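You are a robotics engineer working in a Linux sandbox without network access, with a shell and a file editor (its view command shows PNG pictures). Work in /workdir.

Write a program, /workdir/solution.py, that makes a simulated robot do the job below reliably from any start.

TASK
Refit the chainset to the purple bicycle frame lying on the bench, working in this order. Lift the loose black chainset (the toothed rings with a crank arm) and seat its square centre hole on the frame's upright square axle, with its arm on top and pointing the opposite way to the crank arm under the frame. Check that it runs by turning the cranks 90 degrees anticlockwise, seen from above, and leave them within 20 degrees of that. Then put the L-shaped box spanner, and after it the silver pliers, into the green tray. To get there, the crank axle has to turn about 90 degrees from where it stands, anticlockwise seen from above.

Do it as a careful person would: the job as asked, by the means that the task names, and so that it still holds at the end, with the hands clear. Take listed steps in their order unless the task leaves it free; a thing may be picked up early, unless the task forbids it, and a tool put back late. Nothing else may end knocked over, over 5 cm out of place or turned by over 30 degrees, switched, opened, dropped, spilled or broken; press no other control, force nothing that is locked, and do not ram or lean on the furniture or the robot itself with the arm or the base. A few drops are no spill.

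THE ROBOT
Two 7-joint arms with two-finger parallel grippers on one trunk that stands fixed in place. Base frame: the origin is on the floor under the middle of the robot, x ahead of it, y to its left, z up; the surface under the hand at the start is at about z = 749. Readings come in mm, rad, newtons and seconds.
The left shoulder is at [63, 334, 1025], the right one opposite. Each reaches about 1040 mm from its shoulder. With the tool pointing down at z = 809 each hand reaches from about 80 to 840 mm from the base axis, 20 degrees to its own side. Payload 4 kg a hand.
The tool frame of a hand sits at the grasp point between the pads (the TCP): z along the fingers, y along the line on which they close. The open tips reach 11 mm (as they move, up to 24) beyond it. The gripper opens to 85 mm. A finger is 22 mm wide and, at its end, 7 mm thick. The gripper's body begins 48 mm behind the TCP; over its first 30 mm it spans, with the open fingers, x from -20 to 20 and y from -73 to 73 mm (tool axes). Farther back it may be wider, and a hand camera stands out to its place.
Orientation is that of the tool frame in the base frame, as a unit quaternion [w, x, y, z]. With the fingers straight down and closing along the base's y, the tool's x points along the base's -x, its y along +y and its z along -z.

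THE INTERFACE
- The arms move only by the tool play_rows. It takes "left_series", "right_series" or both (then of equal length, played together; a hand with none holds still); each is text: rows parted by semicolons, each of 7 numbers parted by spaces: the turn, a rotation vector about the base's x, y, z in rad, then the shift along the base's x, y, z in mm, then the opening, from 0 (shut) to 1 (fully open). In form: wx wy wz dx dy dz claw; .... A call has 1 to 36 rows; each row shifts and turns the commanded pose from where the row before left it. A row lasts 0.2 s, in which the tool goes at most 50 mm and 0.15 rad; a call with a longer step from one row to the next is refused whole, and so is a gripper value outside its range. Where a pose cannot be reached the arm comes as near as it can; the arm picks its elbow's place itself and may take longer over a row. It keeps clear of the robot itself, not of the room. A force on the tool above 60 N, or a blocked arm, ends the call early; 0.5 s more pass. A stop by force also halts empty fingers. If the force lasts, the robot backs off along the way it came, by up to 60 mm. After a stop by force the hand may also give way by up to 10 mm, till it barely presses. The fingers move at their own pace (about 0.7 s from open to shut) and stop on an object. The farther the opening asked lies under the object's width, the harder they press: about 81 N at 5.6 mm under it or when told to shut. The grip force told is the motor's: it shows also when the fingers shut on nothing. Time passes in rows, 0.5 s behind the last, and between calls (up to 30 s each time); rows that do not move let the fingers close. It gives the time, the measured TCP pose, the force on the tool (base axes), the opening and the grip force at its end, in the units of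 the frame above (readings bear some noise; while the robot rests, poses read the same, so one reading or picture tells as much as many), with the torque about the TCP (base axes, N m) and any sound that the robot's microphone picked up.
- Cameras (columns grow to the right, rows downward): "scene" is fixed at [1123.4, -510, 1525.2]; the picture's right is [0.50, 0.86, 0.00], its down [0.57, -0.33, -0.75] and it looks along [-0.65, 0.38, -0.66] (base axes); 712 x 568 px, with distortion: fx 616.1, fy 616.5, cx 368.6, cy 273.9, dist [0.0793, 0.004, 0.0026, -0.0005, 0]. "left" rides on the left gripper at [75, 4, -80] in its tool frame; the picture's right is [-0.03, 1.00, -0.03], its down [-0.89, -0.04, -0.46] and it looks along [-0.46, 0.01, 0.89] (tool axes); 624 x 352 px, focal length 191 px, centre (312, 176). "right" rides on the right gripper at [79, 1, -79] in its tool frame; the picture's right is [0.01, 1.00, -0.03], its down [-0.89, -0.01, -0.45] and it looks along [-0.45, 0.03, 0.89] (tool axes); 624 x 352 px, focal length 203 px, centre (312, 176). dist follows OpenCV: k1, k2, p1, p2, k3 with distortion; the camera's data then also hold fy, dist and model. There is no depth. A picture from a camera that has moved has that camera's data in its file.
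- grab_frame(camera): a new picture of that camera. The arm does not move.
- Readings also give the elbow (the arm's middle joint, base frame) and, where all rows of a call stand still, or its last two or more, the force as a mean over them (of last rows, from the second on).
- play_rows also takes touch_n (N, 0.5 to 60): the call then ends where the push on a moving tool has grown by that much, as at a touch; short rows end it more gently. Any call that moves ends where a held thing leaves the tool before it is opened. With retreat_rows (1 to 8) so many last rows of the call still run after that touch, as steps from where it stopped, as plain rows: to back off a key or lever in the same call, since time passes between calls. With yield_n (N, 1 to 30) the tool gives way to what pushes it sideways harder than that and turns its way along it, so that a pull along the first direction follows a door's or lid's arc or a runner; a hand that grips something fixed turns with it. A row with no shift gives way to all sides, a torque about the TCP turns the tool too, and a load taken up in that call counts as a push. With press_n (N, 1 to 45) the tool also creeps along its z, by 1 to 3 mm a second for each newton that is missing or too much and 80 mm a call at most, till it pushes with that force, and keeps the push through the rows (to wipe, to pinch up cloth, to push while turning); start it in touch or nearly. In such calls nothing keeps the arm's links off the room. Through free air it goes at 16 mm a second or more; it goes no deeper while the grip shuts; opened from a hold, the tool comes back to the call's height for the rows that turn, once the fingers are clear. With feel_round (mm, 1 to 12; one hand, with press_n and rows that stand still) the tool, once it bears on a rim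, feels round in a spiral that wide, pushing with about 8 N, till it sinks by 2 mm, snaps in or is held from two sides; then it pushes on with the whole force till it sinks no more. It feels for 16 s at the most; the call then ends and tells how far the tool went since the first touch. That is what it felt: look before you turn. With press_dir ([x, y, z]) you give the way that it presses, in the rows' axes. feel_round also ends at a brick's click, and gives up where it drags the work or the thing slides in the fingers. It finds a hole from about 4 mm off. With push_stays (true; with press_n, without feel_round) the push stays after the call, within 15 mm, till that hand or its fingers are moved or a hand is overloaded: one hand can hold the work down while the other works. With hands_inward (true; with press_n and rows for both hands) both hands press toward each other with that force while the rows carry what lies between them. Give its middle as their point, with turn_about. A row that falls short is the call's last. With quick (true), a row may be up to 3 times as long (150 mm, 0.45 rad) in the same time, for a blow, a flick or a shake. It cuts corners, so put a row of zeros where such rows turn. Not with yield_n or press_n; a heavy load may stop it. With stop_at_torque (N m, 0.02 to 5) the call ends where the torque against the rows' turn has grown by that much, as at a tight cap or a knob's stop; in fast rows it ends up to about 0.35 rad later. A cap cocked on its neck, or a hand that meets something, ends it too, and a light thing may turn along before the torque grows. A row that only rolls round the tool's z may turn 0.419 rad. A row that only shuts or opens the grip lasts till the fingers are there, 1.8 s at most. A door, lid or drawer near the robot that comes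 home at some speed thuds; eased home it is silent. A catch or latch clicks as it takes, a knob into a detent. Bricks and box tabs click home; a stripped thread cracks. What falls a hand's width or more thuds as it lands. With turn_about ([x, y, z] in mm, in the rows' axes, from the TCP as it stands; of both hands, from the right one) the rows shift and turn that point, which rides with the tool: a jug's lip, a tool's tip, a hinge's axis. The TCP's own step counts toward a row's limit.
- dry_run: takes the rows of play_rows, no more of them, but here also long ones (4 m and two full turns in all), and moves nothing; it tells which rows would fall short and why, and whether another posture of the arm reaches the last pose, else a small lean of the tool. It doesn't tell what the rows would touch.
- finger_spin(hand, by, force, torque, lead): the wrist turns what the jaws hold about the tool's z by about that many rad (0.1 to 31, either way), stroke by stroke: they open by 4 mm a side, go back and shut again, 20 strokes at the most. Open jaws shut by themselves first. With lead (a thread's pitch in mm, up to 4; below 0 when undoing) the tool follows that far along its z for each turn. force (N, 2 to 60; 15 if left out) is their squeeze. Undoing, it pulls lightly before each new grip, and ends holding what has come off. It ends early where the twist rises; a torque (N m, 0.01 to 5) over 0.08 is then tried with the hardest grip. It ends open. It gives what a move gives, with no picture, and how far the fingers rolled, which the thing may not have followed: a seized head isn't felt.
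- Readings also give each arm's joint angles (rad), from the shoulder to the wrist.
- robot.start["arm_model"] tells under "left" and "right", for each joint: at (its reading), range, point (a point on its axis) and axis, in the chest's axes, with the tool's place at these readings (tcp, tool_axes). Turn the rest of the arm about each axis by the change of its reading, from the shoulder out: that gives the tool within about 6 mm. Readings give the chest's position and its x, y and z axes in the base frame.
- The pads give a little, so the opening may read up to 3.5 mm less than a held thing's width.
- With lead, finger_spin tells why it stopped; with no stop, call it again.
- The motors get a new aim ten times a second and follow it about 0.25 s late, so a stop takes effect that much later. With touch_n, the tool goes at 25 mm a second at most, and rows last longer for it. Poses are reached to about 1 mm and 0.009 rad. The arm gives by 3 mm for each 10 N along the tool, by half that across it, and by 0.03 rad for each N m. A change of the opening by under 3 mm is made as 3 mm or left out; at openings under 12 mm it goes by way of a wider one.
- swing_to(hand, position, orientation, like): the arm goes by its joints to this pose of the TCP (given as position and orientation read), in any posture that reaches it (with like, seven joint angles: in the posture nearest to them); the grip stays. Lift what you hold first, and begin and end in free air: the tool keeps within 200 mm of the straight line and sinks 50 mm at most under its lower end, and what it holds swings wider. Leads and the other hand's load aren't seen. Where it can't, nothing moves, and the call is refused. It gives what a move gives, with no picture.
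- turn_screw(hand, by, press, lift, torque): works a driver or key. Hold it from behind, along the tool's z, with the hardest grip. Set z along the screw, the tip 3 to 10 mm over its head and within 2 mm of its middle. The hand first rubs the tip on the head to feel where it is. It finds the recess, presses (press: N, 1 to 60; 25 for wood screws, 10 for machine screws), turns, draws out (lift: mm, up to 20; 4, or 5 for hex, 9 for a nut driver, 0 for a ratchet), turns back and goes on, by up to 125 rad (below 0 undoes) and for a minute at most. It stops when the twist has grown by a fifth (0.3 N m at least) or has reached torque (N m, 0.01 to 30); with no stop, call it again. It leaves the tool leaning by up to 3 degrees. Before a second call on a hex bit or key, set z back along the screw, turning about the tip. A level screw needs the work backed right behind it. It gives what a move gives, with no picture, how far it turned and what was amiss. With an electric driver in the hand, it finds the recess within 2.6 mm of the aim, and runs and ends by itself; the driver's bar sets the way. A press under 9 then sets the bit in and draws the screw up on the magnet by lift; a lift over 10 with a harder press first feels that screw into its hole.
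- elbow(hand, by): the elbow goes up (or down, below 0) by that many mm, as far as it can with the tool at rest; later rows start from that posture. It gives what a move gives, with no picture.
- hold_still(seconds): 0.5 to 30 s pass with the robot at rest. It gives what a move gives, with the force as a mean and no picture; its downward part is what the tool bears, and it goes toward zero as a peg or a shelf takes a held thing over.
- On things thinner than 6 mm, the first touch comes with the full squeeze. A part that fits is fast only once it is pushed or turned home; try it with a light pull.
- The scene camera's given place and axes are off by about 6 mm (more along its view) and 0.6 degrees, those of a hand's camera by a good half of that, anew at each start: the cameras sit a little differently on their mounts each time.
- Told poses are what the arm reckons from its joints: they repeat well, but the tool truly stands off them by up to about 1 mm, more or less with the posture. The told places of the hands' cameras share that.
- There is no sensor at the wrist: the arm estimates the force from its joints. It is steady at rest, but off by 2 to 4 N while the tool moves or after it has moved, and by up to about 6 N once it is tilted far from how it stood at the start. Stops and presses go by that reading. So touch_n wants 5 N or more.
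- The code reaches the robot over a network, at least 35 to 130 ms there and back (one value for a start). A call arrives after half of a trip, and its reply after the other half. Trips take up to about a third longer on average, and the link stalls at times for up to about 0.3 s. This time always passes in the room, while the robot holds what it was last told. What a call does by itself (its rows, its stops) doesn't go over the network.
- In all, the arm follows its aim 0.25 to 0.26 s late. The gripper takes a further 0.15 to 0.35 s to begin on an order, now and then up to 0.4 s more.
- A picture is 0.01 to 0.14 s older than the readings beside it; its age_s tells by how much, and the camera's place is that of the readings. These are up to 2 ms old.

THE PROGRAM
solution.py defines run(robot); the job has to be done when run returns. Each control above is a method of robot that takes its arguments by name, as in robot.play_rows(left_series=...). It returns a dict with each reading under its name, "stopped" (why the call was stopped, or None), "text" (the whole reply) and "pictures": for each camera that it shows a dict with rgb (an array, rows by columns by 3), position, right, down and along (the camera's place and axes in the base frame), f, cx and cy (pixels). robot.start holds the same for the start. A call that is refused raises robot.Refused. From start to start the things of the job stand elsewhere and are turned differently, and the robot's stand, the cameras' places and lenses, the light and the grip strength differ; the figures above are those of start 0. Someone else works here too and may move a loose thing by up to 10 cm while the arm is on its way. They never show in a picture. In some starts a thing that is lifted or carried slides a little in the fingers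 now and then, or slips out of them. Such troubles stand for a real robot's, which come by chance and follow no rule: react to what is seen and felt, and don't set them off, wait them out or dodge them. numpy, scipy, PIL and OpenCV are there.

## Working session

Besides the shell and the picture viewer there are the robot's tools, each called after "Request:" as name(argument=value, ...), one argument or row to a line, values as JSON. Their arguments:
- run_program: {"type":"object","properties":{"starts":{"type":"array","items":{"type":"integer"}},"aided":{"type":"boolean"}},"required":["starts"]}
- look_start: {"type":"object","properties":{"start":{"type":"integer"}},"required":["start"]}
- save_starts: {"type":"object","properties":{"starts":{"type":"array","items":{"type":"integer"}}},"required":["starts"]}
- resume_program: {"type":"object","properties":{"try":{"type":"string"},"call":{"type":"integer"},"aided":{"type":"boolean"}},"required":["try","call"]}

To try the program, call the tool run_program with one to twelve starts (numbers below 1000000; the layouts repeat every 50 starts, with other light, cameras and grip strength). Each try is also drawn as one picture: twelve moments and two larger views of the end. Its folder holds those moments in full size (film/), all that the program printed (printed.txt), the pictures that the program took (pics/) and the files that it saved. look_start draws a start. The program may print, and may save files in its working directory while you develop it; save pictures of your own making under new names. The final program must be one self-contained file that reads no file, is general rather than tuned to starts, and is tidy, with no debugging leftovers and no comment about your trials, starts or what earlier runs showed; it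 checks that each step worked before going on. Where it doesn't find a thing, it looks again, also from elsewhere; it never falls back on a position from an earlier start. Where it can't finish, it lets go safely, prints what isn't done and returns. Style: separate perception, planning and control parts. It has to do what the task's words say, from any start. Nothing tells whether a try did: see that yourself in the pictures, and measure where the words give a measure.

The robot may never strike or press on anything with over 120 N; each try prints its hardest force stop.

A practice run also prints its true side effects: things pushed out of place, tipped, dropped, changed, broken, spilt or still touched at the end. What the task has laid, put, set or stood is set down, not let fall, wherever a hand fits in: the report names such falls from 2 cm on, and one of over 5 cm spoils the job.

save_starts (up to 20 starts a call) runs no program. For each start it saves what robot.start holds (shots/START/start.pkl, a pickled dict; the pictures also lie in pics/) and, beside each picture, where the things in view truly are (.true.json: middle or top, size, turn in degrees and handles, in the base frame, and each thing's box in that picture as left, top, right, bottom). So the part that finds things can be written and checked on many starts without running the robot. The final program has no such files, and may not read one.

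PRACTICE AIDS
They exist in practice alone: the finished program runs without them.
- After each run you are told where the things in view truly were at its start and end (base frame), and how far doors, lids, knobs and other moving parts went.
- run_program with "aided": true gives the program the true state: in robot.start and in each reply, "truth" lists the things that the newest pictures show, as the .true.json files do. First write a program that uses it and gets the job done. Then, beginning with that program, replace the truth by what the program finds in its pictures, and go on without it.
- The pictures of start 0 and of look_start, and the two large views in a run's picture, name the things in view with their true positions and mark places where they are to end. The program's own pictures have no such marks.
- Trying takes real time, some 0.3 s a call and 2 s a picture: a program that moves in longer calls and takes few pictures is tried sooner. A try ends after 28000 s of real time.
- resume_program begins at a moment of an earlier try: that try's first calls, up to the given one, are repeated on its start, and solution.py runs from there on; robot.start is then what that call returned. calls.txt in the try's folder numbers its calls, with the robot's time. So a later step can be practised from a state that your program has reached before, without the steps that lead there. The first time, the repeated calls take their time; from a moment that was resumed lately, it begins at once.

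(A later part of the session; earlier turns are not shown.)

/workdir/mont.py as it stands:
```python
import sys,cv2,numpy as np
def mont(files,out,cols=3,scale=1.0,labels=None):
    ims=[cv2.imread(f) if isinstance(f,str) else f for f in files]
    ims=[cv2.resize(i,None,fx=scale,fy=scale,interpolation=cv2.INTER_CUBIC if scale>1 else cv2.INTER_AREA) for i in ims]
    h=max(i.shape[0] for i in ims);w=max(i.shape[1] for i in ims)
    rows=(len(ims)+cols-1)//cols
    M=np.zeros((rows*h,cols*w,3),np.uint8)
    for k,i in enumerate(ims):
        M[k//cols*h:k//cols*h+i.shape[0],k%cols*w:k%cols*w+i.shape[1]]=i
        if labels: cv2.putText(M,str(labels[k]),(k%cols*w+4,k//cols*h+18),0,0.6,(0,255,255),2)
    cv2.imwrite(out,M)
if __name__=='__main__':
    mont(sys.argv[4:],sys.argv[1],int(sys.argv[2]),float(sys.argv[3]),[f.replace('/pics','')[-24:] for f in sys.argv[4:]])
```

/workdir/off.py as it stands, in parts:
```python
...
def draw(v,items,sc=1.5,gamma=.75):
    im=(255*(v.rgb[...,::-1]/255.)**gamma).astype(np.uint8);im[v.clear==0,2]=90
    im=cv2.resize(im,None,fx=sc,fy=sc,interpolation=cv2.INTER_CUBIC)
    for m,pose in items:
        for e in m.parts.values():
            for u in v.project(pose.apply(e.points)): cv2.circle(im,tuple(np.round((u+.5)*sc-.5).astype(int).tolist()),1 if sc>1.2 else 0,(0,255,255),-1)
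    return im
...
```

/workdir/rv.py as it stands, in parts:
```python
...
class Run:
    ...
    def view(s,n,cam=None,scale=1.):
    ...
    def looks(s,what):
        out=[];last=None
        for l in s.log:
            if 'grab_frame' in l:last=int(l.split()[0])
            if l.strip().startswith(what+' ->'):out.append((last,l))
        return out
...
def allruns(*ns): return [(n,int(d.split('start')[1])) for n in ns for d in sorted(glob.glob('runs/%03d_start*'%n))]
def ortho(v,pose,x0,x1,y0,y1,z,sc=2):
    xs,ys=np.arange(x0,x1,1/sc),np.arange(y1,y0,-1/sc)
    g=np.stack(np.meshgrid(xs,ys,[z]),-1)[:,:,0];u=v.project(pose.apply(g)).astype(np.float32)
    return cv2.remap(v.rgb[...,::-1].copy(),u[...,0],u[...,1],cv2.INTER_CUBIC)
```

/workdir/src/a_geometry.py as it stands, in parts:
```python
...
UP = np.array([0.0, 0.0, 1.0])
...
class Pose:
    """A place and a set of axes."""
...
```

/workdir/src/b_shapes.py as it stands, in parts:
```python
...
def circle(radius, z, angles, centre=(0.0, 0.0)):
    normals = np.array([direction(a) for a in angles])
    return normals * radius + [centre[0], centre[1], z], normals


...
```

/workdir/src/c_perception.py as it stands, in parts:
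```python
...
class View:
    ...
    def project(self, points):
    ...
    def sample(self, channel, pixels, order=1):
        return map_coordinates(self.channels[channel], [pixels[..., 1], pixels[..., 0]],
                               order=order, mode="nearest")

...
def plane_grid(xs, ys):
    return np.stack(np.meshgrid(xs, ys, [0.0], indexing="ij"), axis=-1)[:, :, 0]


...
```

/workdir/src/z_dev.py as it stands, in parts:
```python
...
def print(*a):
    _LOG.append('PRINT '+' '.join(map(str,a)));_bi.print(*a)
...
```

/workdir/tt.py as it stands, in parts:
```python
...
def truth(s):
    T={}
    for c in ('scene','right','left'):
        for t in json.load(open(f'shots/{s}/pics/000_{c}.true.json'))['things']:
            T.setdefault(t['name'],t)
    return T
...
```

```bash
cd /workdir && cat src/f_job.py src/z_dev.py rv.py off.py lg.sh
```

```text
# ======================================================================================
# The job
# ======================================================================================

TRIES = 12
QUARTER_TURN = 92.0
CARRY_LOW, CARRY_HIGH = 115.0, 290.0
HANDOVER_COST = 40.0
ENGAGED = HUB_DEPTH - 9.0


def station(side, x, y, z, heading, tilt):
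    return side, Pose([x, y, z], tool_axes(heading, tilt))


# Where the hands wait, and the places from which they look for things.
REST = dict([station("left", 500, 560, 1150, 0, 0), station("right", 500, -560, 1150, 0, 0)])
REST_POSTURE = (-0.45, 0.45, 0.0, 1.0, 0.0, 1.7, 0.45)
FRAME_STATIONS = [station("left", 600, 240, 1130, -90, 27), station("left", 620, 100, 1120, -40, 27),
                  station("left", 620, 300, 1120, 0, 27)]
CHAINSET_STATIONS = [station("left", 570, -60, 1100, -75, 27), station("left", 560, 40, 1130, -20, 20),
                     station("right", 600, -300, 1120, 0, 20), station("right", 480, -250, 1120, 0, 0)]
TRAY_STATIONS = [("left", REST["left"]), station("left", 540, 280, 1150, 0, 0),
                 station("left", 450, 200, 1150, -70, 0), station("left", 450, 450, 1150, 80, 0)]
TOOL_STATIONS = [("right", REST["right"]), station("left", 500, 150, 1120, 0, 0),
                 station("right", 450, -250, 1060, 0, 0), station("right", 620, -400, 1080, 0, 20),
                 station("right", 400, -600, 1060, -90, 0), station("right", 450, -100, 1080, 90, 0),
                 station("left", 420, 420, 1080, 90, 0), station("left", 620, 100, 1120, -20, 20)]


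class Job:
    """The steps of the task, and what is known so far about where things are."""

    def __init__(self, robot):
        readings = dict(robot.start)
        self.hands = {side: Hand(robot, side, readings) for side in SHOULDERS}
        self.bench = BENCH_GUESS
        self.frame = self.seat = self.cranks = self.tray = None
        self.first_yaw = None
        self.found, self.stowed = {}, {}

    # ---- Getting about

    def obstacles(self):
        parts = [np.empty((0, 4))]
        if self.frame:
            parts.append(placed(FRAME_BODY, self.frame))
        if self.seat:
            parts.append(placed(LOWER_CRANK_BODY, (self.cranks or self.seat) @ HALF_TURN))
        if self.cranks:
            parts.append(placed(CHAINSET_BODY, self.cranks))
        return np.vstack(parts)

    def travel(self, hand, goal, body=None):
        """Take a hand to a pose round the obstacles, once the other one is out of its way."""
        for other in self.hands.values():
            if other is not hand and goal is not REST[hand.side]:
                self.travel(other, REST[other.side])
                self.straighten(other)
        if goal is REST[hand.side] and hand.pose.is_near(goal, 8, 3):
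            return
        heights = [CARRY_HIGH] if body is None and not hand.pose.is_near(goal, 150, 180) else [CARRY_LOW, CARRY_HIGH]
        route = plan_route(hand.side, hand.pose, goal, HAND_BODY if body is None else body,
                           self.obstacles(), self.bench + np.array(heights))
        if route is None:
            raise Setback("there is no clear way for the hand")
        hand.move(*route, pace=45.0 if body is None else 30.0)

    def search(self, name, stations, see):
        """Look from one station after another until the thing is seen."""
        for side, pose in stations:
            self.travel(self.hands[side], pose)
            sighting = see(self.hands[side].look())
            if sighting:
                return sighting
        raise Setback(f"the {name} is nowhere to be seen")

    def put_back(self, hand):
        """Set the load down where it came from or, failing that, on whatever lies below."""
        above = hand.taken_from.shifted(40 * UP)
        try:
            hand.move(*[drawn_in(hand.side, pose.at_height(self.bench + CARRY_HIGH))
                        for pose in (hand.pose, above)], above, pace=25.0)
            hand.touch_down(hand.taken_from, 12)
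        except Setback:
            if hand.is_holding:
                hand.touch_down(hand.pose.at_height(self.bench + 25), 12)

    def let_go(self):
        """Put back whatever is held, and lift the open hands clear."""
        for hand in self.hands.values():
            with contextlib.suppress(Setback):
                hand.set_gap(hand.gap)
                if hand.is_holding and hand.taken_from:
                    self.put_back(hand)
            with contextlib.suppress(Setback):
                if hand.gap < FULLY_OPEN:
                    hand.release()
            with contextlib.suppress(Setback):
                self.straighten(hand)

    def straighten(self, hand):
        """Swing a contorted arm back to its resting posture, from well above everything."""
        if hand.is_contorted:
            with contextlib.suppress(Setback):
                hand.rise(max(self.bench + CARRY_HIGH + 40 - hand.pose.p[2], 0.0))
            if hand.pose.p[2] > self.bench + CARRY_HIGH - 20:
                hand.swing(REST[hand.side], REST_POSTURE)

    def get_ready(self):
        for side in ("right", "left"):
            self.hands[side].unwind()
        self.hands["right"].swing(REST["right"], REST_POSTURE)

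    def withdraw(self):
        for side, hand in self.hands.items():
            self.travel(hand, REST[side])

    # ---- The chainset

    def measure_axle(self, hand, axes):
        """Find the axle with the hand held as it will be for seating, and true up the camera."""
        heading, views = bearing(axes[:, 0]), []
        for offset in ((-130, 0, 60), (-40, -40, 60), (0, 0, 50)):
            self.travel(hand, drawn_in(hand.side, Pose(self.frame.p + about_z(heading) @ offset, axes)))
            views.append(hand.look())
        axle = see_axle(views, self.frame)
        if not axle:
            self.frame = None
            raise Setback("the axle is not where the frame was seen")

        # An error in the camera's place turns with the hand, while the axle stays put.
        first = refine(views[-1:], AXLE, axle.pose, (0, 1), (2, 1.5))
        self.move_seat(first @ HALF_TURN)
        for angle in (90, -90, 60, -60, 45, -45):
            if reaches(hand.side, turned_about(hand.pose, first.p, angle)):
                upright = drawn_in(hand.side, Pose(first.p + 80 * UP, tool_axes(heading + angle / 2, 25)))
                hand.move(upright, turned_about(hand.pose, first.p, angle))
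                second = locate([hand.look()], AXLE, first, (20, 20), 0.7, [0], (0, 1), 1)
                _note("second", angle, second)
                if credible(second, 0.45):
                    shift = np.linalg.pinv(about_z(-angle) - np.eye(3)) @ (second.pose.p - first.p)
                    hand.true_up(shift)
                    self.move_seat(second.pose.shifted(shift) @ HALF_TURN)
                hand.move(upright)
                break
        if self.first_yaw is None:
            self.first_yaw = self.seat.yaw

    def move_seat(self, seat):
        self.seat, self.frame = seat, Pose(seat.p, self.frame.R)
        self.bench = seat.p[2] - AXLE_HEIGHT

    def choose_hub_grip(self, poses, carried):
        choice = plan_hub_grip(poses, placed(FRAME_BODY, self.frame), carried)
        if choice is None:
            raise Setback("the chainset is out of reach")
        return self.hands[choice[0]], choice[1]

    def sight_hub(self, hand, grip, chainset):
        """Take a last look from just above the hub."""
        self.travel(hand, chainset.shifted(45 * UP) @ grip)
        seen = see_chainset_closely(hand.look(), CHAINSET_SEATED if self.cranks else CHAINSET_NEAR, chainset)
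        if not seen or not seen.pose.is_near(chainset, 35, 20) or not reaches(hand.side, seen.pose @ grip):
            raise Setback("the chainset is no longer where it was seen")
        return seen.pose

    def grasp_hub(self, hand, grip, chainset):
        hand.move(chainset.shifted(30 * UP) @ grip)
        hand.grasp(chainset @ grip, HUB_WIDTH + 17, (HUB_WIDTH - 3, HUB_WIDTH + 3), HUB_GRIP_LIFT)

    def grasp_on_axle(self, poses):
        """Take hold of the chainset where it sits on the axle, whose place trues up the camera."""
        hand, grip = self.choose_hub_grip(poses, carried=False)
        chainset = self.sight_hub(hand, grip, self.cranks)
        if not hand.camera_error.any():
            hand.true_up(self.seat.p - chainset.p)
            chainset = Pose(self.seat.p, chainset.R)
        self.move_seat(Pose(chainset.p, self.seat.R).at_height(self.seat.p[2]))
        self.cranks = Pose(self.seat.p, about_z(chainset.yaw))
        self.grasp_hub(hand, grip, self.cranks.at_height(chainset.p[2]))
        return hand, grip

    def held_chainset(self, hand, grip, model):
        """Where the chainset in the hand is, by the camera."""
        seen = hand.is_holding and see_chainset_closely(hand.look(), model, hand.pose @ grip.inverse())
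        if not seen:
            raise Setback("the chainset is no longer in the fingers as it was taken")
        return seen.pose

    def is_on_axle(self, chainset, proud, aside=6.0):
        offset = chainset.p - self.seat.p
        return np.hypot(*offset[:2]) < aside and -aside < offset[2] < proud and chainset.slope < 6

    def lift_chainset(self, chainset):
        """Measure the axle, take the chainset by its hub and bring it over the axle."""
        seat = self.seat or self.frame @ Pose([0, 0, 0], about_z(88))
        hand, grip = self.choose_hub_grip([chainset, seat], carried=True)
        self.measure_axle(hand, (seat @ grip).R)
        if not self.seat.is_near(seat, 60, 12):
            raise Setback("the axle stands so that the chainset needs another grip")
        chainset = self.sight_hub(hand, grip, chainset)
        self.grasp_hub(hand, grip, chainset)
        hand.taken_from = hand.pose

        # The height that the fingers have felt is truer than the one that the camera gave.
        rise = (hand.pose.p - (chainset @ grip).p) * UP
        hand.true_up(rise)
        self.move_seat(self.seat.shifted(rise))

        above = self.seat.shifted(62 * UP) @ grip
        hand.move(hand.pose.shifted(10 * UP), hand.pose.shifted(50 * UP),
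                  drawn_in(hand.side, hand.pose.at_height(above.p[2])), above, pace=25.0)
        return hand, grip

    def lower_onto_axle(self, hand, grip):
        """Line the hole up with the axle by eye and slide it down; returns the grip as it is now."""
        for attempt in range(3):
            for height in (58, 48, 40):
                hand.move(self.seat.shifted(height * UP) @ grip, pace=12.0)
                grip = self.held_chainset(hand, grip, CHAINSET_NEAR).inverse() @ hand.pose
            hand.follow(interpolate(hand.side, [hand.pose, self.seat.shifted(36 * UP) @ grip], 12.0))
            hand.touch_down(self.seat.shifted(2 * UP) @ grip, 8, beyond=8)
            if attempt and not self.is_on_axle(hand.pose @ grip.inverse(), ENGAGED):
                hand.press_down(15, 2, feel_round=4)
            if self.is_on_axle(hand.pose @ grip.inverse(), ENGAGED):
                self.cranks, hand.taken_from = self.seat, None
                return grip
            lifted = hand.pose.at_height((self.seat.shifted(58 * UP) @ grip).p[2])
            if hand.follow(interpolate(hand.side, [hand.pose, lifted], 4.0), touch_n=32):
                hand.taken_from = None
                raise Setback("the chainset is caught on the axle")
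        raise Setback("the chainset does not go down onto the axle")

    def press_home(self, hand, grip):
        for _ in range(2):
            hand.press_down(44, 3)
            hand.press_down(6, 2)
            if "snap" in hand.sounds:
                break
        chainset = self.held_chainset(hand, grip, CHAINSET_SEATED)
        _note("seated", hand.sounds, chainset.p - self.seat.p)
        if not self.is_on_axle(chainset, 4):
            raise Setback("the chainset is not home on the axle")
        self.cranks = Pose(self.seat.p, about_z(chainset.yaw))
        hand.release()

    def fit_chainset(self):
        self.frame = self.frame or self.search("frame", FRAME_STATIONS, see_frame).pose
        chainset = self.search("chainset", CHAINSET_STATIONS, lambda view: see_chainset(view, self.bench)).pose
        if self.seat and self.is_on_axle(chainset, HUB_DEPTH, aside=20):
            self.cranks = Pose(self.seat.p, about_z(chainset.yaw))
            self.press_home(*self.grasp_on_axle([self.cranks]))
        else:
            self.cranks = None
            hand, grip = self.lift_chainset(chainset)
            self.press_home(hand, self.lower_onto_axle(hand, grip))

    def turn_cranks(self):
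        def arc(pose):
            angle = wrap(self.first_yaw + QUARTER_TURN - self.cranks.yaw)
            return [turned_about(pose, self.seat.p, part * angle) for part in np.linspace(0, 1, 25)]

        hand, _ = self.grasp_on_axle(arc(self.cranks)[::8])
        start = hand.pose
        hand.follow(arc(start))
        self.cranks = turned_about(self.cranks, self.seat.p, wrap(hand.pose.yaw - start.yaw))
        hand.release()
        seen = see_chainset_closely(hand.look(), CHAINSET_SEATED, self.cranks)
        if not seen or not self.is_on_axle(seen.pose, 8, aside=20):
            raise Setback("the chainset is not seen on the axle after the turn")
        self.cranks = Pose(self.seat.p, about_z(seen.pose.yaw))
        _note("turned", wrap(self.cranks.yaw - self.first_yaw), seen.pose.p - self.seat.p)
        if abs(wrap(self.cranks.yaw - self.first_yaw - QUARTER_TURN)) > 8:
            raise Setback("the cranks did not follow the hand all the way")

    # ---- The tools

    def neighbours(self, tool):
        """Where the other tool lies in the tray or, if it isn't there yet, where it may go."""
        other = SILVER_PLIERS if tool is BOX_SPANNER else BOX_SPANNER
        if other.name in self.stowed:
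            return [(0.0, placed(self.stowed[other.name], self.tray))]
        return places_to_keep_free(other, self.tray, self.obstacles())

    def plan_transfer(self, tool, sighting):
        """Choose the hand, the grip and the place; no place means that the other hand takes over."""
        load, obstacles, neighbours = tool_body(sighting.shape), self.obstacles(), self.neighbours(tool)
        picks = possible_picks(tool, sighting.pose, obstacles)
        if not picks:
            raise Setback(f"no hand can get at the {tool.name}")
        options = []
        for side, grip in itertools.product(SHOULDERS, tool_grips(tool)):
            cost, place = plan_tray_place(side, load, grip, self.tray, obstacles, neighbours)
            options += [(cost + pick_cost, side, grip, place) for pick_cost, picker, pick in picks
                        if picker == side and pick.is_near(grip, 1, 1)]
            options += [(cost + pick_cost + HANDOVER_COST, picker, pick, None)
                        for pick_cost, picker, pick in picks if picker != side]
        if not cheapest_first(options):
            raise Setback("no hand can get into the tray")
        return cheapest_first(options)[0][1:]

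    def plan_handover(self, tool, load, hand, grip):
        """Look for a bare patch of bench that both hands reach."""
        on_bench = np.array([pose.at_height(self.bench).p for pose in (self.frame, self.tray, *self.found.values())])
        middle = on_bench[1:].mean(axis=0)
        self.travel(hand, drawn_in(hand.side, Pose(middle + [50, 0, 330], tool_axes(0))))
        clutter = see_clutter(hand.look(), middle)
        place = plan_handover_place(hand.side, grip, tool, load, on_bench, clutter, self.obstacles())
        if place is None:
            raise Setback("there is no bare place that both hands reach")
        return place

    def take_tool(self, tool, sighting, hand, grip):
        """Take a last look from just above the tool, follow it if it has been moved, and lift it."""
        for _ in range(3):
            if not reaches_down_to(hand.side, sighting.pose @ grip):
                break
            self.travel(hand, sighting.pose.shifted(60 * UP) @ grip)
            expected, sighting = sighting, see_tool_closely(hand.look(scale=0.5), tool, sighting.pose)
            if not sighting:
                break
            if sighting.pose.is_near(expected.pose, 25, 12):
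                hand.move(sighting.pose.shifted(35 * UP) @ grip)
                hand.grasp(sighting.pose @ grip, tool.width + 24, (6, tool.width + 14), 3.5)
                hand.taken_from = hand.pose
                return
        raise Setback(f"the {tool.name} is no longer where it was seen")

    def lay_down(self, hand, grip, place):
        touched = hand.touch_down(place @ grip, 8)
        if not touched or hand.pose.p[2] > (place @ grip).p[2] + TRAY_HEIGHT - 8:
            raise Setback("the tool did not come down where it should")
        hand.release()

    def transfer(self, tool, sighting):
        """Move a tool into the tray, or to where the other hand can; returns how it lies there."""
        side, grip, place = self.plan_transfer(tool, sighting)
        hand, load, into_tray = self.hands[side], tool_body(sighting.shape), place is not None
        place = place or self.plan_handover(tool, load, hand, grip)
        self.take_tool(tool, sighting, hand, grip)
        self.travel(hand, place.shifted(HOVER * UP) @ grip, loaded_hand(load, grip))
        if into_tray:
            tray = see_tray_closely(hand.look(), self.tray)
            if not tray or not tray.pose.is_near(self.tray, 20, 6):
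                raise Setback("the tray is no longer where it was seen")
            place, self.tray = tray.pose @ self.tray.inverse() @ place, tray.pose
        hand.move(place.shifted(55 * UP) @ grip, pace=20.0)
        self.lay_down(hand, grip, place)
        return see_tool_closely(hand.look(scale=0.5), on_green(tool) if into_tray else tool, place)

    def stow(self, tool):
        def see(view):
            return see_tool(view, tool, self.bench) or see_tool_in_tray(view, tool, self.tray)

        self.tray = self.search("tray", TRAY_STATIONS, lambda view: see_tray(view, self.bench)).pose
        sighting = None
        for _ in range(4):
            sighting = sighting or self.search(tool.name, TOOL_STATIONS, see)
            if lies_in(self.tray, sighting):
                self.stowed[tool.name] = placed(tool_body(sighting.shape), self.tray.inverse() @ sighting.pose)
                return
            self.found.setdefault(tool.name, sighting.pose)
            sighting = self.transfer(tool, sighting)
        raise Setback(f"the {tool.name} does not stay in the tray")

    # ---- The whole

    def carry_out(self, step):
        for _ in range(TRIES):
            try:
                step()
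                return True
            except Setback as setback:
                print(f"Setback: {setback}")
                self.let_go()
        return False


def run(robot):
    job = Job(robot)
    steps = [("getting the arms ready", job.get_ready),
             ("seating the chainset", job.fit_chainset),
             ("turning the cranks", job.turn_cranks),
             ("putting the box spanner into the tray", lambda: job.stow(BOX_SPANNER)),
             ("putting the pliers into the tray", lambda: job.stow(SILVER_PLIERS))]
    while steps and job.carry_out(steps[0][1]):
        print(f"Done: {steps.pop(0)[0]}")
    for name, _ in steps:
        print(f"NOT done: {name}")
    job.carry_out(job.withdraw)


# ---------------------------------------------------------------- development wrapper
import pickle as _pk, time as _tm, traceback as _tb, builtins as _bi
_LOG=[];_REC=[];_ARGS=[]
def _fmt(v):
    if isinstance(v,Sighting): return '%s s=%.2f'%(_fmt(v.pose),v.score)
    if isinstance(v,Pose): return '(%.1f %.1f %.1f y%.1f t%.1f)'%(*v.p,v.yaw,v.slope)
    if isinstance(v,(tuple,list)): return '['+' '.join(_fmt(x) for x in v)+']'
    if isinstance(v,float): return '%.2f'%v
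    return str(v)[:40].replace('\n',' ')
def print(*a):
    _LOG.append('PRINT '+' '.join(map(str,a)));_bi.print(*a)
def _note(*a): _LOG.append('NOTE '+' '.join(map(_fmt,a)))
class _Spy:
    def __init__(s,r): s.r=r;s.start=r.start;s.Refused=r.Refused;s.n=0;s.keep('start',{},r.start)
    def keep(s,name,k,r):
        d=dict(r);d['pictures']={c:{a:b for a,b in p.items() if a!='rgb'} for c,p in r.get('pictures',{}).items()}
        _REC.append((s.n,name,k,d))
    def __getattr__(s,name):
        def f(**k):
            s.n+=1
            try: r=getattr(s.r,name)(**k)
            except s.r.Refused as e:
                _LOG.append(f'{s.n} {name} REFUSED {e}');_REC.append((s.n,name,k,str(e)));raise
            s.keep(name,k,r)
            h=k.get('hand') or ('left' if 'left_series' in k else 'right' if 'right_series' in k else None)
            if h and h+'_position' in r:
                w,x,y,z=r[h+'_orientation'];P=Pose(r[h+'_position'],Rotation.from_quat([x,y,z,w]).as_matrix())
                o={a:b for a,b in k.items() if a in('touch_n','press_n','feel_round')}
                _LOG.append('%d t%.0f %s %s n%d %s %s op%.1f F%s q%s %s %s'%(s.n,r['time_s'],name[:5],h[0],k.get(h+'_series','').count(';')+1,o or '',_fmt(P),r[h+'_opening'],r[h+'_contact_force'],np.degrees(r[h+'_joint angles']).round().astype(int).tolist(),(r['stopped'] or '')[:45],r.get('heard','')))
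            else: _LOG.append(f'{s.n} {name} {k}')
            return r
        return f
def _trace(name):
    g=globals()[name]
    def f(*a,**k):
        t=_tm.process_time();r=g(*a,**k);_ARGS.append((len(_REC)-1,name,[(x.p,x.R) if isinstance(x,Pose) else x.name if isinstance(x,Tool) else list(x.parts) if isinstance(x,Shape) else x if isinstance(x,float) else None for x in a]));_LOG.append('    %s -> %s  %.1fs'%(name,_fmt(r),_tm.process_time()-t));return r
    globals()[name]=f
for _n in [n for n in list(globals()) if n.startswith('see_')]+['plan_hub_grip','plan_tray_place','plan_handover_place']: _trace(_n)
_cred=credible
def credible(s,l):
    if s.score<l:_LOG.append('    rejected '+_fmt(s))
    return _cred(s,l)
_look=Hand.look
def _lk(s,*a,**k):
    v=_look(s,*a,**k);_REC[-1][2]['err']=(s.pose.R@s.camera_error).tolist();return v
Hand.look=_lk
_run=run
def run(robot):
    np.set_printoptions(precision=1,suppress=True)
    spy=_Spy(robot)
    try: _run(spy)
    except Exception: print(_tb.format_exc())
    open('log.txt','w').write('\n'.join(_LOG)+'\n');_pk.dump(_REC,open('rec.pkl','wb'));_pk.dump(_ARGS,open('args.pkl','wb'))
from off import *
from PIL import Image
import os
class Run:
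    def __init__(s,n,st='*'):
        s.dir=glob.glob('runs/%03d_start%s'%(int(n),st))[0];s.rec=pickle.load(open(s.dir+'/rec.pkl','rb'));s.log=open(s.dir+'/log.txt').read().split('\n')
    def view(s,n,cam=None,scale=1.):
        read={}
        for k,name,a,r in s.rec[:n+1]:
            if isinstance(r,dict): read.update(r)
        cam=cam or a['camera'];p=dict(r['pictures'][cam]);files=[f for f in sorted(glob.glob(s.dir+'/pics/*.png')) if '/000_' not in f];idx=[x[0] for x in s.rec if x[1]=='grab_frame']
        p['rgb']=np.array(Image.open(files[idx.index(n)] if n else f'{s.dir}/pics/000_{cam}.png').convert('RGB'))
        p['position']=np.array(p['position'])+a.get('err',0);v=mkview(p,read,cam,scale);v.read=read;v.truth={t['name']:t for t in read.get('truth',[])}
        if cam!='scene':v.hand=Pose(read[cam+'_position'],qR(read[cam+'_orientation']))
        return v
    def looks(s,what):
        out=[];last=None
        for l in s.log:
            if 'grab_frame' in l:last=int(l.split()[0])
            if l.strip().startswith(what+' ->'):out.append((last,l))
        return out
def ps(V,m,p): return {k:round(float(x),2) for k,x in part_scores(V,m,p).items()}
def fmt(v):
    if isinstance(v,Sighting): return '%s s=%.2f'%(fmt(v.pose),v.score)
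    if isinstance(v,Pose): return '(%.1f %.1f %.1f y%.1f t%.1f)'%(*v.p,v.yaw,v.slope)
    return str(v)
import re
def LP(l):
    m=re.search(r'\((\S+) (\S+) (\S+) y(\S+)',l)
    return m and Pose([float(x) for x in m.groups()[:3]],about_z(float(m.group(4))))
def allruns(*ns): return [(n,int(d.split('start')[1])) for n in ns for d in sorted(glob.glob('runs/%03d_start*'%n))]
def ortho(v,pose,x0,x1,y0,y1,z,sc=2):
    xs,ys=np.arange(x0,x1,1/sc),np.arange(y1,y0,-1/sc)
    g=np.stack(np.meshgrid(xs,ys,[z]),-1)[:,:,0];u=v.project(pose.apply(g)).astype(np.float32)
    return cv2.remap(v.rgb[...,::-1].copy(),u[...,0],u[...,1],cv2.INTER_CUBIC)
import sys,time,pickle,glob
src=''.join(open(f).read() for f in sorted(glob.glob('/workdir/src/[a-f]_*.py')))
exec(src)
from tt import truth
from mont import mont
np.set_printoptions(precision=1,suppress=True,linewidth=180)
def qR(q): return Rotation.from_quat([q[1],q[2],q[3],q[0]]).as_matrix()
def mkview(p,read,cam,scale=1.):
    v=View(p,scale=scale);v.rgb=cv2.resize(p['rgb'],None,fx=scale,fy=scale,interpolation=cv2.INTER_AREA)
    if cam!='scene':
        T=Pose(read[cam+'_position'],qR(read[cam+'_orientation']))
        v.hide([T.apply(b) for b in gripper_blocks(read[cam+'_opening'])])
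    return v
def startviews(s):
    d=pickle.load(open(f'shots/{s}/start.pkl','rb'))
    return {c:mkview(p,d,c) for c,p in d['pictures'].items()}
def draw(v,items,sc=1.5,gamma=.75):
    im=(255*(v.rgb[...,::-1]/255.)**gamma).astype(np.uint8);im[v.clear==0,2]=90
    im=cv2.resize(im,None,fx=sc,fy=sc,interpolation=cv2.INTER_CUBIC)
    for m,pose in items:
        for e in m.parts.values():
            for u in v.project(pose.apply(e.points)): cv2.circle(im,tuple(np.round((u+.5)*sc-.5).astype(int).tolist()),1 if sc>1.2 else 0,(0,255,255),-1)
    return im
PLIERS=SILVER_PLIERS.shapes[0]
#!/bin/bash
# lg.sh run start [from to]
sed -n "${3:-1},${4:-\$}p" runs/0*$1_start$2/log.txt | grep -v 'grab_frame\|plan_tray' | sed 's/ q\[[^]]*\]//; s/play_ //; s/stopped in row/stop/; s/(\(left\|right\) hand): //' | cut -c1-140
```

```bash
cd /workdir && ./lg.sh 16 16 | sed -n '38,130p'; ls runs/016_start16 runs/016_start16/film
```

```text
    see_chainset_closely -> (689.7 115.3 946.4 y84.0 t0.4) s=0.85  0.1s
NOTE seated snap [2.1 1.8 0. ]
39 t79 r n2  (682.7 107.4 961.0 y54.6 t50.0) op51.1 F[-0.7, -1.7, -0.7]  
40 t80 r n4  (684.3 108.3 1049.5 y54.7 t50.0) op51.1 F[1.2, -0.8, -0.7]  
41 t82 r n2  (684.3 108.2 1049.3 y54.7 t50.0) op85.1 F[1.2, -0.8, -0.6]  
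PRINT Done: seating the chainset
    plan_hub_grip -> [left (3.5 -0.0 17.9 y180.0 t34.0)]  0.0s
42 t87 r n20  (499.8 -561.3 1149.5 y0.1 t0.2) op85.1 F[0.4, -0.7, -0.3]  
43 t92 l n22  (686.7 116.4 1008.7 y-96.0 t34.1) op85.1 F[1.3, -0.1, 1.0]  
    see_chainset_closely -> (693.9 114.8 945.8 y83.9 t0.3) s=0.94  0.2s
45 t93 l n2  (688.8 117.3 994.2 y-95.9 t34.0) op85.1 F[1.4, -0.8, 3.1]  
46 t94 l n2  (688.8 117.3 994.2 y-95.9 t34.0) op53.3 F[1.4, -0.6, 3.0]  
47 t98 l n27 {'touch_n': 6} (688.3 117.3 961.4 y-96.0 t34.2) op53.3 F[3.0, 0.1, 1.9] stop 16 the force on t 
48 t99 l n1  (688.1 117.3 962.4 y-96.1 t34.1) op53.3 F[2.9, -0.1, 0.8]  
49 t101 l n2  (690.2 117.6 963.9 y-96.5 t34.1) op35.5 F[5.3, -1.2, 1.3]  
50 t106 l n25  (688.1 117.4 965.8 y-4.0 t35.0) op35.5 F[12.4, -1.0, 2.3]  
51 t108 l n2  (688.2 117.5 966.0 y-4.0 t35.0) op51.1 F[-0.5, -2.4, 2.1]  
52 t110 l n4  (681.6 115.5 1053.2 y-3.8 t34.0) op51.1 F[-1.1, -1.6, 1.6]  
53 t111 l n2  (688.2 117.3 1056.2 y-4.1 t34.9) op51.1 F[-2.8, -0.6, 0.8]  
54 t112 l n2  (688.2 117.3 1056.2 y-4.1 t34.9) op85.1 F[-2.8, -0.7, 0.9]  
    see_chainset_closely -> (693.1 114.3 948.7 y175.9 t0.4) s=0.83  0.2s
NOTE turned 91.70 [5.5 0.8 2.4]
PRINT Done: turning the cranks
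56 t116 l n15  (499.5 559.8 1149.6 y-0.2 t0.3) op85.1 F[-1.5, -1.5, 1.7]  
    see_tray -> (545.1 278.2 756.3 y164.0 t0.0) s=0.98  0.2s
    see_tool -> (322.8 -179.5 756.3 y-98.5 t0.0) s=0.88  1.0s
59 t125 l n25  (322.7 -179.7 841.2 y81.6 t0.2) op85.1 F[-1.0, -1.2, 2.0]  
    see_tool_closely -> (362.7 -227.8 756.3 y-93.9 t0.0) s=0.88  0.3s
61 t127 l n5  (362.9 -228.5 842.4 y86.4 t0.2) op85.1 F[-0.7, -2.8, 0.5]  
    see_tool_closely -> (370.1 -236.6 756.3 y-94.2 t0.0) s=0.70  0.2s
63 t129 l n2  (370.7 -236.0 816.7 y85.5 t0.2) op85.1 F[-1.5, -0.5, 2.2]  
64 t130 l n2  (370.2 -236.4 816.5 y85.5 t0.1) op43.3 F[-1.7, -0.5, 2.6]  
65 t134 l n28 {'touch_n': 6} (370.4 -235.9 779.5 y85.5 t0.2) op43.3 F[-0.9, -1.4, 1.7] stop 15 the force on t 
66 t135 l n1  (370.6 -236.0 782.9 y85.5 t0.1) op43.3 F[-0.8, -1.5, 0.1]  
67 t136 l n2  (370.1 -236.4 782.7 y85.9 t0.3) op19.2 F[-1.1, -2.5, -0.2]  
68 t142 l n27  (516.0 261.1 874.6 y-4.2 t0.1) op19.2 F[-1.9, -0.8, -0.5]  
    see_tray_closely -> (543.7 272.9 756.3 y165.0 t0.0) s=0.61  0.1s
70 t144 l n3  (512.9 254.4 839.1 y-2.9 t0.5) op19.2 F[-0.6, -1.1, -0.4]  
71 t148 l n32 {'touch_n': 8} (515.3 254.7 786.0 y-2.9 t0.6) op19.2 F[-1.2, -0.8, 8.9] stop 20 the force on t 
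72 t150 l n2  (514.8 254.4 786.0 y-2.9 t0.6) op35.1 F[-1.1, -1.8, -0.2]  
73 t151 l n4  (514.4 255.2 876.1 y-2.7 t0.2) op35.1 F[-1.4, -1.5, 1.0]  
74 t153 l n2  (514.5 255.3 875.9 y-2.7 t0.2) op84.7 F[-1.3, -1.5, 1.1]  
    see_tool_closely -> (512.2 250.0 759.3 y179.9 t0.0) s=0.81  0.3s
PRINT Done: putting the box spanner into the tray
76 t157 l n15  (499.8 559.6 1150.7 y-0.3 t0.2) op84.7 F[-1.6, -3.6, 0.0]  
    see_tray -> (545.6 279.0 756.3 y164.3 t0.0) s=0.88  0.2s
    see_tool -> (398.6 -470.1 756.3 y111.7 t0.0) s=0.95  3.1s
79 t164 r n13  (471.8 -124.0 1086.6 y0.1 t0.2) op85.1 F[-0.4, -1.1, -0.1]  
    see_clutter -> [[ 180. -432.  768.    6.]  [ 180. -420.  0.0s
    plan_handover_place -> (480.0 -60.0 756.3 y-120.0 t0.0)  0.4s
81 t168 r n16  (406.1 -488.4 841.2 y-68.7 t0.4) op85.1 F[-0.1, -2.2, -0.7]  
    see_tool_closely -> (397.3 -473.3 756.3 y111.8 t0.0) s=0.97  0.7s
83 t170 r n2  (404.3 -491.9 817.1 y-68.0 t0.3) op85.1 F[-0.2, 0.2, -1.0]  
84 t172 r n2  (404.7 -491.7 817.3 y-68.1 t0.3) op40.3 F[0.2, 0.3, -1.2]  
85 t175 r n28 {'touch_n': 6} (405.5 -491.6 778.6 y-68.1 t0.1) op40.3 F[-1.0, -0.1, 0.4] stop 14 the force on  
86 t176 r n1  (404.2 -491.9 781.6 y-68.1 t0.1) op40.3 F[-0.5, 0.4, -1.9]  
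87 t177 r n2  (404.4 -492.0 781.6 y-68.1 t0.1) op16.6 F[-0.3, 0.4, -2.0]  
88 t183 r n21  (489.9 -43.0 872.6 y59.9 t0.1) op16.6 F[0.5, -0.3, -4.1]  
89 t185 r n3  (489.8 -41.4 836.7 y59.9 t0.1) op16.6 F[0.0, -1.2, -3.7]  
90 t189 r n32 {'touch_n': 8} (491.0 -42.3 781.9 y60.3 t0.3) op16.6 F[-0.4, -0.3, -1.5] stop 19 the force on  
91 t190 r n2  (489.9 -42.8 781.8 y60.3 t0.1) op32.9 F[-0.2, -0.4, 0.5]  
92 t192 r n4  (489.8 -42.2 871.9 y60.3 t0.1) op32.9 F[-1.7, -0.7, -0.6]  
93 t194 r n2  (489.8 -42.2 871.6 y60.3 t0.1) op85.1 F[-1.7, -0.8, -0.7]  
    see_tool_closely -> (479.6 -60.3 756.3 y-119.5 t0.0) s=0.95  0.7s
95 t199 r n20  (499.5 -560.5 1150.3 y-0.0 t0.3) op85.1 F[0.7, 0.0, -0.1]  
96 t205 l n23  (489.0 -41.8 842.0 y-119.6 t0.1) op84.7 F[1.3, -2.7, -0.3]  
    see_tool_closely -> (478.0 -60.1 756.3 y-119.4 t0.0) s=0.95  0.7s
98 t206 l n2  (487.8 -43.1 816.9 y-119.1 t0.1) op84.7 F[0.9, -2.4, 1.4]  
99 t208 l n2  (487.9 -43.0 817.1 y-119.1 t0.1) op40.7 F[0.9, -2.3, 1.4]  
100 t211 l n28 {'touch_n': 6} (488.5 -43.3 778.9 y-119.6 t0.2) op40.7 F[-0.2, -1.6, 1.6] stop 15 the force on t 
101 t212 l n1  (488.1 -43.4 782.2 y-119.6 t0.1) op40.7 F[-0.5, -1.5, -0.9]  
102 t214 l n2  (488.3 -43.4 782.2 y-119.6 t0.1) op20.0 F[0.0, -1.2, -1.0]  
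103 t220 l n29  (521.3 312.1 874.0 y-15.7 t0.4) op20.0 F[0.0, -1.9, -1.7]  
    see_tray_closely -> (543.8 272.8 756.3 y163.2 t0.0) s=0.56  0.1s
105 t222 l n3  (521.0 305.8 840.2 y-16.8 t0.2) op20.0 F[-0.2, -3.4, -2.0]  
106 t226 l n32 {'touch_n': 8} (520.1 306.0 786.7 y-16.7 t0.3) op20.0 F[-0.5, -3.1, -2.3] stop 19 the force on t 
107 t227 l n2  (519.6 305.9 786.7 y-16.7 t0.3) op36.3 F[0.5, -3.2, 0.2]  
108 t229 l n4  (519.5 305.2 876.9 y-16.7 t0.4) op36.3 F[-0.2, -2.3, 0.8]  
109 t230 l n2  (519.6 305.3 876.7 y-16.7 t0.3) op85.1 F[-0.1, -2.3, 0.7]  
    see_tool_closely -> (539.6 296.2 759.3 y-14.7 t0.0) s=0.97  0.6s
PRINT Done: putting the pliers into the tray
111 t235 l n14  (500.8 560.1 1149.9 y-0.3 t0.0) op85.1 F[0.6, -2.8, 0.7]  
runs/016_start16:
args.pkl
calls.txt
film
film.png
log.txt
pics
printed.txt
rec.pkl
solution.py

runs/016_start16/film:
00_0s.png
01_13s.png
02_34s.png
03_46s.png
04_69s.png
05_82s.png
06_106s.png
07_125s.png
08_151s.png
09_175s.png
10_211s.png
11_235s.png
```

```bash
cd /workdir && cat > /tmp/a.py <<'E'
from rv import *
r=Run(16,16)
ims=[]
for n in (58,78,80,94):
    v=r.view(n);im=draw(v,[],1.3)
    u=v.project([494,19,765])*1.3;cv2.circle(im,tuple(u.astype(int).tolist()),14,(0,255,255),1)
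    ims.append(im)
cv2.imwrite('v/a.png',np.vstack([np.hstack(ims[:2]),np.hstack(ims[2:])]))
E
python3 /tmp/a.py 2>&1 || PYTHONPATH=. python3 /tmp/a.py
```

```text
(no output)
```

View /workdir/v/a.png

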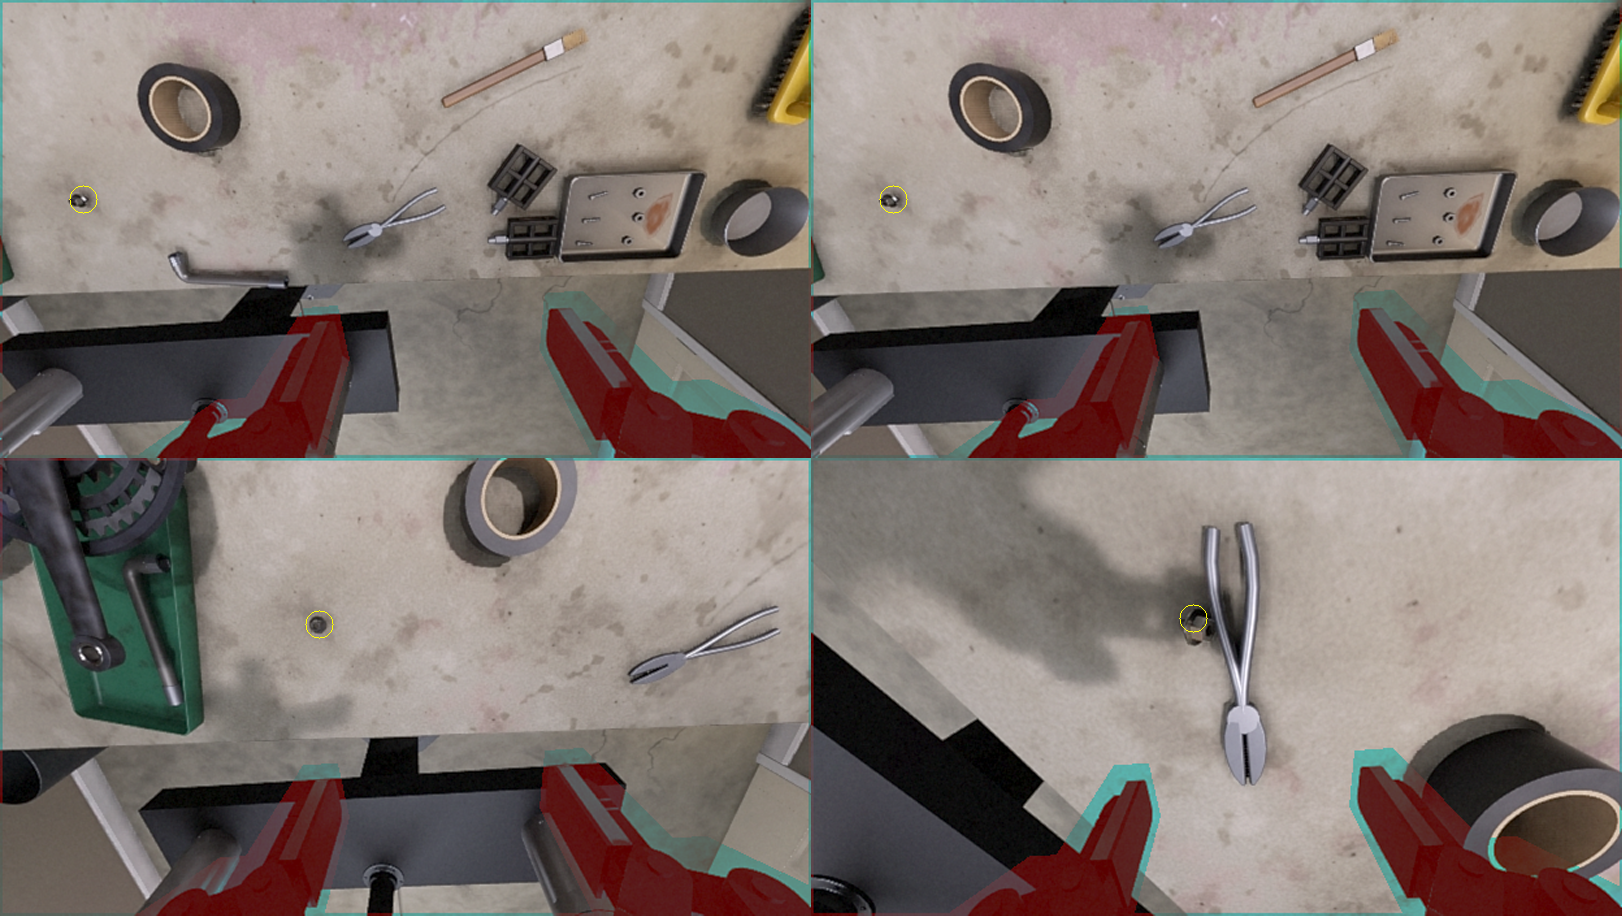

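```bash
cd /workdir && cat tt.py; ls shots | tr '\n' ' '; cat > /tmp/a.py <<'E'
from rv import *
print(truth(16).keys())
ims=[]
for n,s in allruns(13,14,15,16):
    r=Run(n,s)
    L=r.looks('see_clutter')
    if not L: continue
    try: t=truth(s%50)
    except Exception as e: print(s,e);continue
    k=[k for k in t if 'bolt' in k]
    print(n,s,L[0][0],k,[t[x] for x in k][:1])
E
PYTHONPATH=. python3 /tmp/a.py | cut -c1-250
```

```text
import json,pickle,glob
import numpy as np
def truth(s):
    T={}
    for c in ('scene','right','left'):
        for t in json.load(open(f'shots/{s}/pics/000_{c}.true.json'))['things']:
            T.setdefault(t['name'],t)
    return T
if __name__=='__main__':
  for s in range(40):
    T=truth(s)
    d=pickle.load(open(f'shots/{s}/start.pkl','rb'))
    print(s, d['left_position'],d['right_position'],d['chest position'], d['pictures']['scene']['position'], d['pictures']['scene']['rgb'].shape, d['pictures']['scene']['f'],d['pictures']['right']['f'],d['pictures']['left']['f'])
    for n,t in T.items():
        print('    ',n,{k:v for k,v in t.items() if k not in('name','box','moves','axis','shut_open')})
0 1 10 11 12 13 14 15 16 17 18 19 2 20 21 22 23 24 25 26 27 28 29 3 30 31 32 33 34 35 36 37 38 39 4 5 6 7 8 9 Traceback (most recent call last):
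  File "/tmp/a.py", line 1, in <module>
    from rv import *
  File "/workdir/rv.py", line 1, in <module>
    from off import *
  File "/workdir/off.py", line 3, in <module>
    exec(src)
    ~~~~^^^^^
  File "<string>", line 10, in <module>
ModuleNotFoundError: No module named 'cv2'
```

```bash
cd /workdir && python3 /tmp/a.py | cut -c1-200 | head -30
```

```text
dict_keys(['crank axle', 'box spanner', 'tool tray', 'pliers', 'crank bolt'])Traceback (most recent call last):
  File "/tmp/a.py", line 5, in <module>
    r=Run(n,s)
  File "/workdir/rv.py", line 6, in __init__
    s.dir=glob.glob('runs/%03d_start%s'%(int(n),st))[0];s.rec=pickle.load(open(s.dir+'/rec.pkl','rb'));s.log=open(s.dir+'/log.txt').read().split('\n')
                                                                          ~~~~^^^^^^^^^^^^^^^^^^^^^^^
FileNotFoundError: [Errno 2] No such file or directory: 'runs/014_start4/rec.pkl'
```

```bash
cd /workdir && cat > /tmp/a.py <<'E'
from rv import *
ims=[]
for n,s in allruns(13,15,16):
    r=Run(n,s)
    L=r.looks('see_clutter')
    if not L: continue
    t=truth(s%50)
    if 'crank bolt' not in t: print(s,'no bolt');continue
    b=t['crank bolt'];p=np.array(b.get('middle',b.get('top')),float)
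    if not ims: print(b)
    v=r.view(L[0][0])
    im=ortho(v,Pose(p),-150,150,-250,50,0,1)
    cv2.putText(im,str(s),(5,15),0,.5,(0,0,255))
    ims.append(im)
print(len(ims))
mont(ims,'v/a.png',5,1)
E
python3 /tmp/a.py | cut -c1-200 | head -30
```

```text
{'name': 'crank bolt', 'centre': [494.0, 19.0, 768.0], 'size': [24.0, 24.0, 23.0], 'yaw': -87.0, 'tilt': 0, 'foot_top_z': [756.0, 779.0], 'box': [424, 254, 435, 266]}
8
```

```bash
cd /workdir && sed -i "s/b.get('middle',b.get('top'))/b['centre']/" /tmp/a.py && python3 /tmp/a.py | cut -c1-200 | head -30; grep -c see_clutter runs/01[356]*/log.txt | tr '\n' ' '
```

```text
{'name': 'crank bolt', 'centre': [494.0, 19.0, 768.0], 'size': [24.0, 24.0, 23.0], 'yaw': -87.0, 'tilt': 0, 'foot_top_z': [756.0, 779.0], 'box': [424, 254, 435, 266]}
8
runs/013_start0/log.txt:0 runs/013_start2/log.txt:0 runs/013_start29/log.txt:0 runs/013_start37/log.txt:0 runs/013_start4/log.txt:0 runs/013_start5/log.txt:0 runs/015_start10/log.txt:0 runs/015_start11/log.txt:0 runs/015_start12/log.txt:0 runs/015_start13/log.txt:0 runs/015_start14/log.txt:0 runs/015_start15/log.txt:0 runs/015_start6/log.txt:0 runs/015_start7/log.txt:0 runs/015_start8/log.txt:0 runs/015_start9/log.txt:0 runs/016_start16/log.txt:1 runs/016_start17/log.txt:1 runs/016_start18/log.txt:0 runs/016_start19/log.txt:1 runs/016_start20/log.txt:2 runs/016_start21/log.txt:1 runs/016_start22/log.txt:0 runs/016_start23/log.txt:0 runs/016_start24/log.txt:1 runs/016_start25/log.txt:1 runs/016_start61/log.txt:0 runs/016_start65/log.txt:2 
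```

View /workdir/v/a.png

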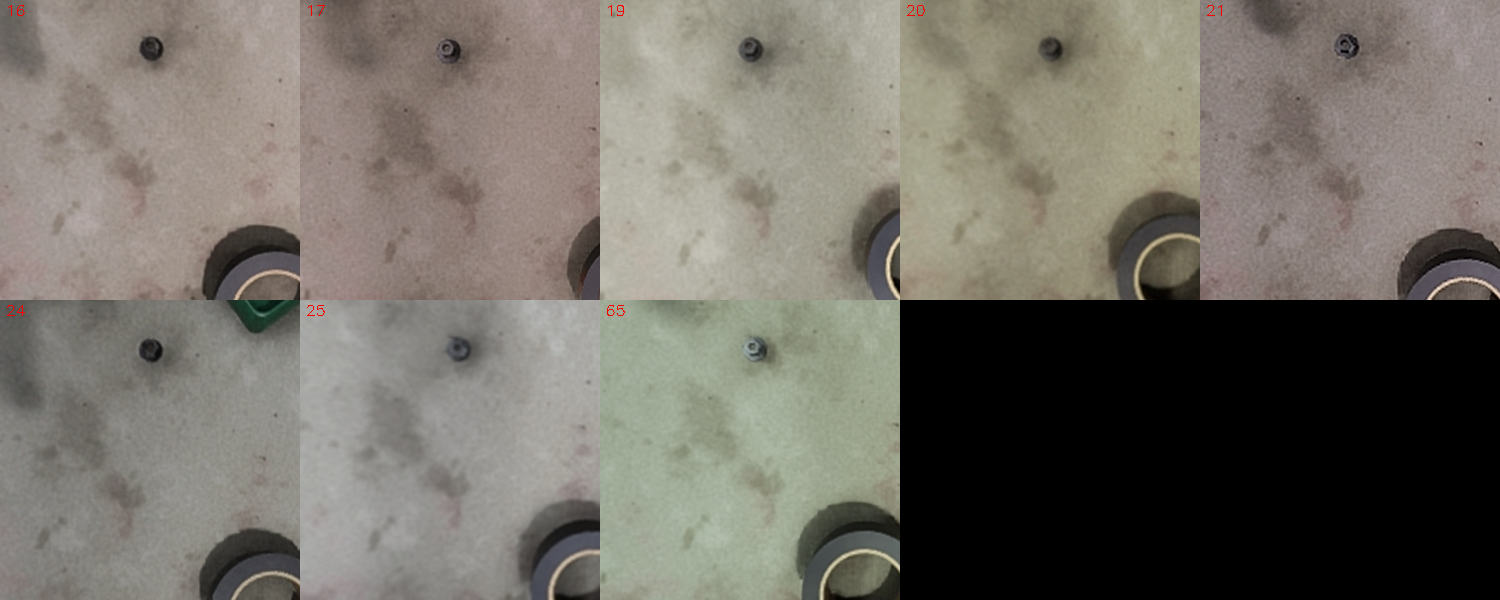

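```bash
cd /workdir && cat > /tmp/a.py <<'E'
from rv import *
ims=[]
for n,s in allruns(16):
    r=Run(n,s)
    for L in r.looks('see_clutter'):
      t=truth(s%50)
      b=t['crank bolt'];p=np.array(b['centre'],float)
      v=r.view(L[0])
      grid=plane_grid(np.arange(-150,150,3),np.arange(-330,80,3))+p-4*UP
      l=cv2.GaussianBlur(v.sample('light',v.project(grid)),(0,0),1.0)
      c=cv2.morphologyEx(l,cv2.MORPH_CLOSE,np.ones((13,13),np.uint8))
      q=l/c;d=np.linalg.norm(grid-p,axis=2)
      print(s,q[d<20].min().round(2),q[(d>30)&(np.linalg.norm(grid-p-[-20,-110,0],axis=2)<100)].min().round(2))
      im=cv2.cvtColor((l*15).clip(0,255).astype(np.uint8),cv2.COLOR_GRAY2BGR);im[q<.85]=(0,255,255);im[q<.8]=(0,0,255)
      ims.append(cv2.resize(im,None,fx=2,fy=2,interpolation=0))
mont(ims,'v/a.png',5,1)
E
python3 /tmp/a.py
```

```text
16 0.6 0.88
17 0.63 0.88
19 0.6 0.89
20 0.59 0.88
20 0.65 0.8
21 0.7 0.88
24 0.55 0.88
25 0.73 0.88
65 0.68 0.9
65 0.65 0.9
```

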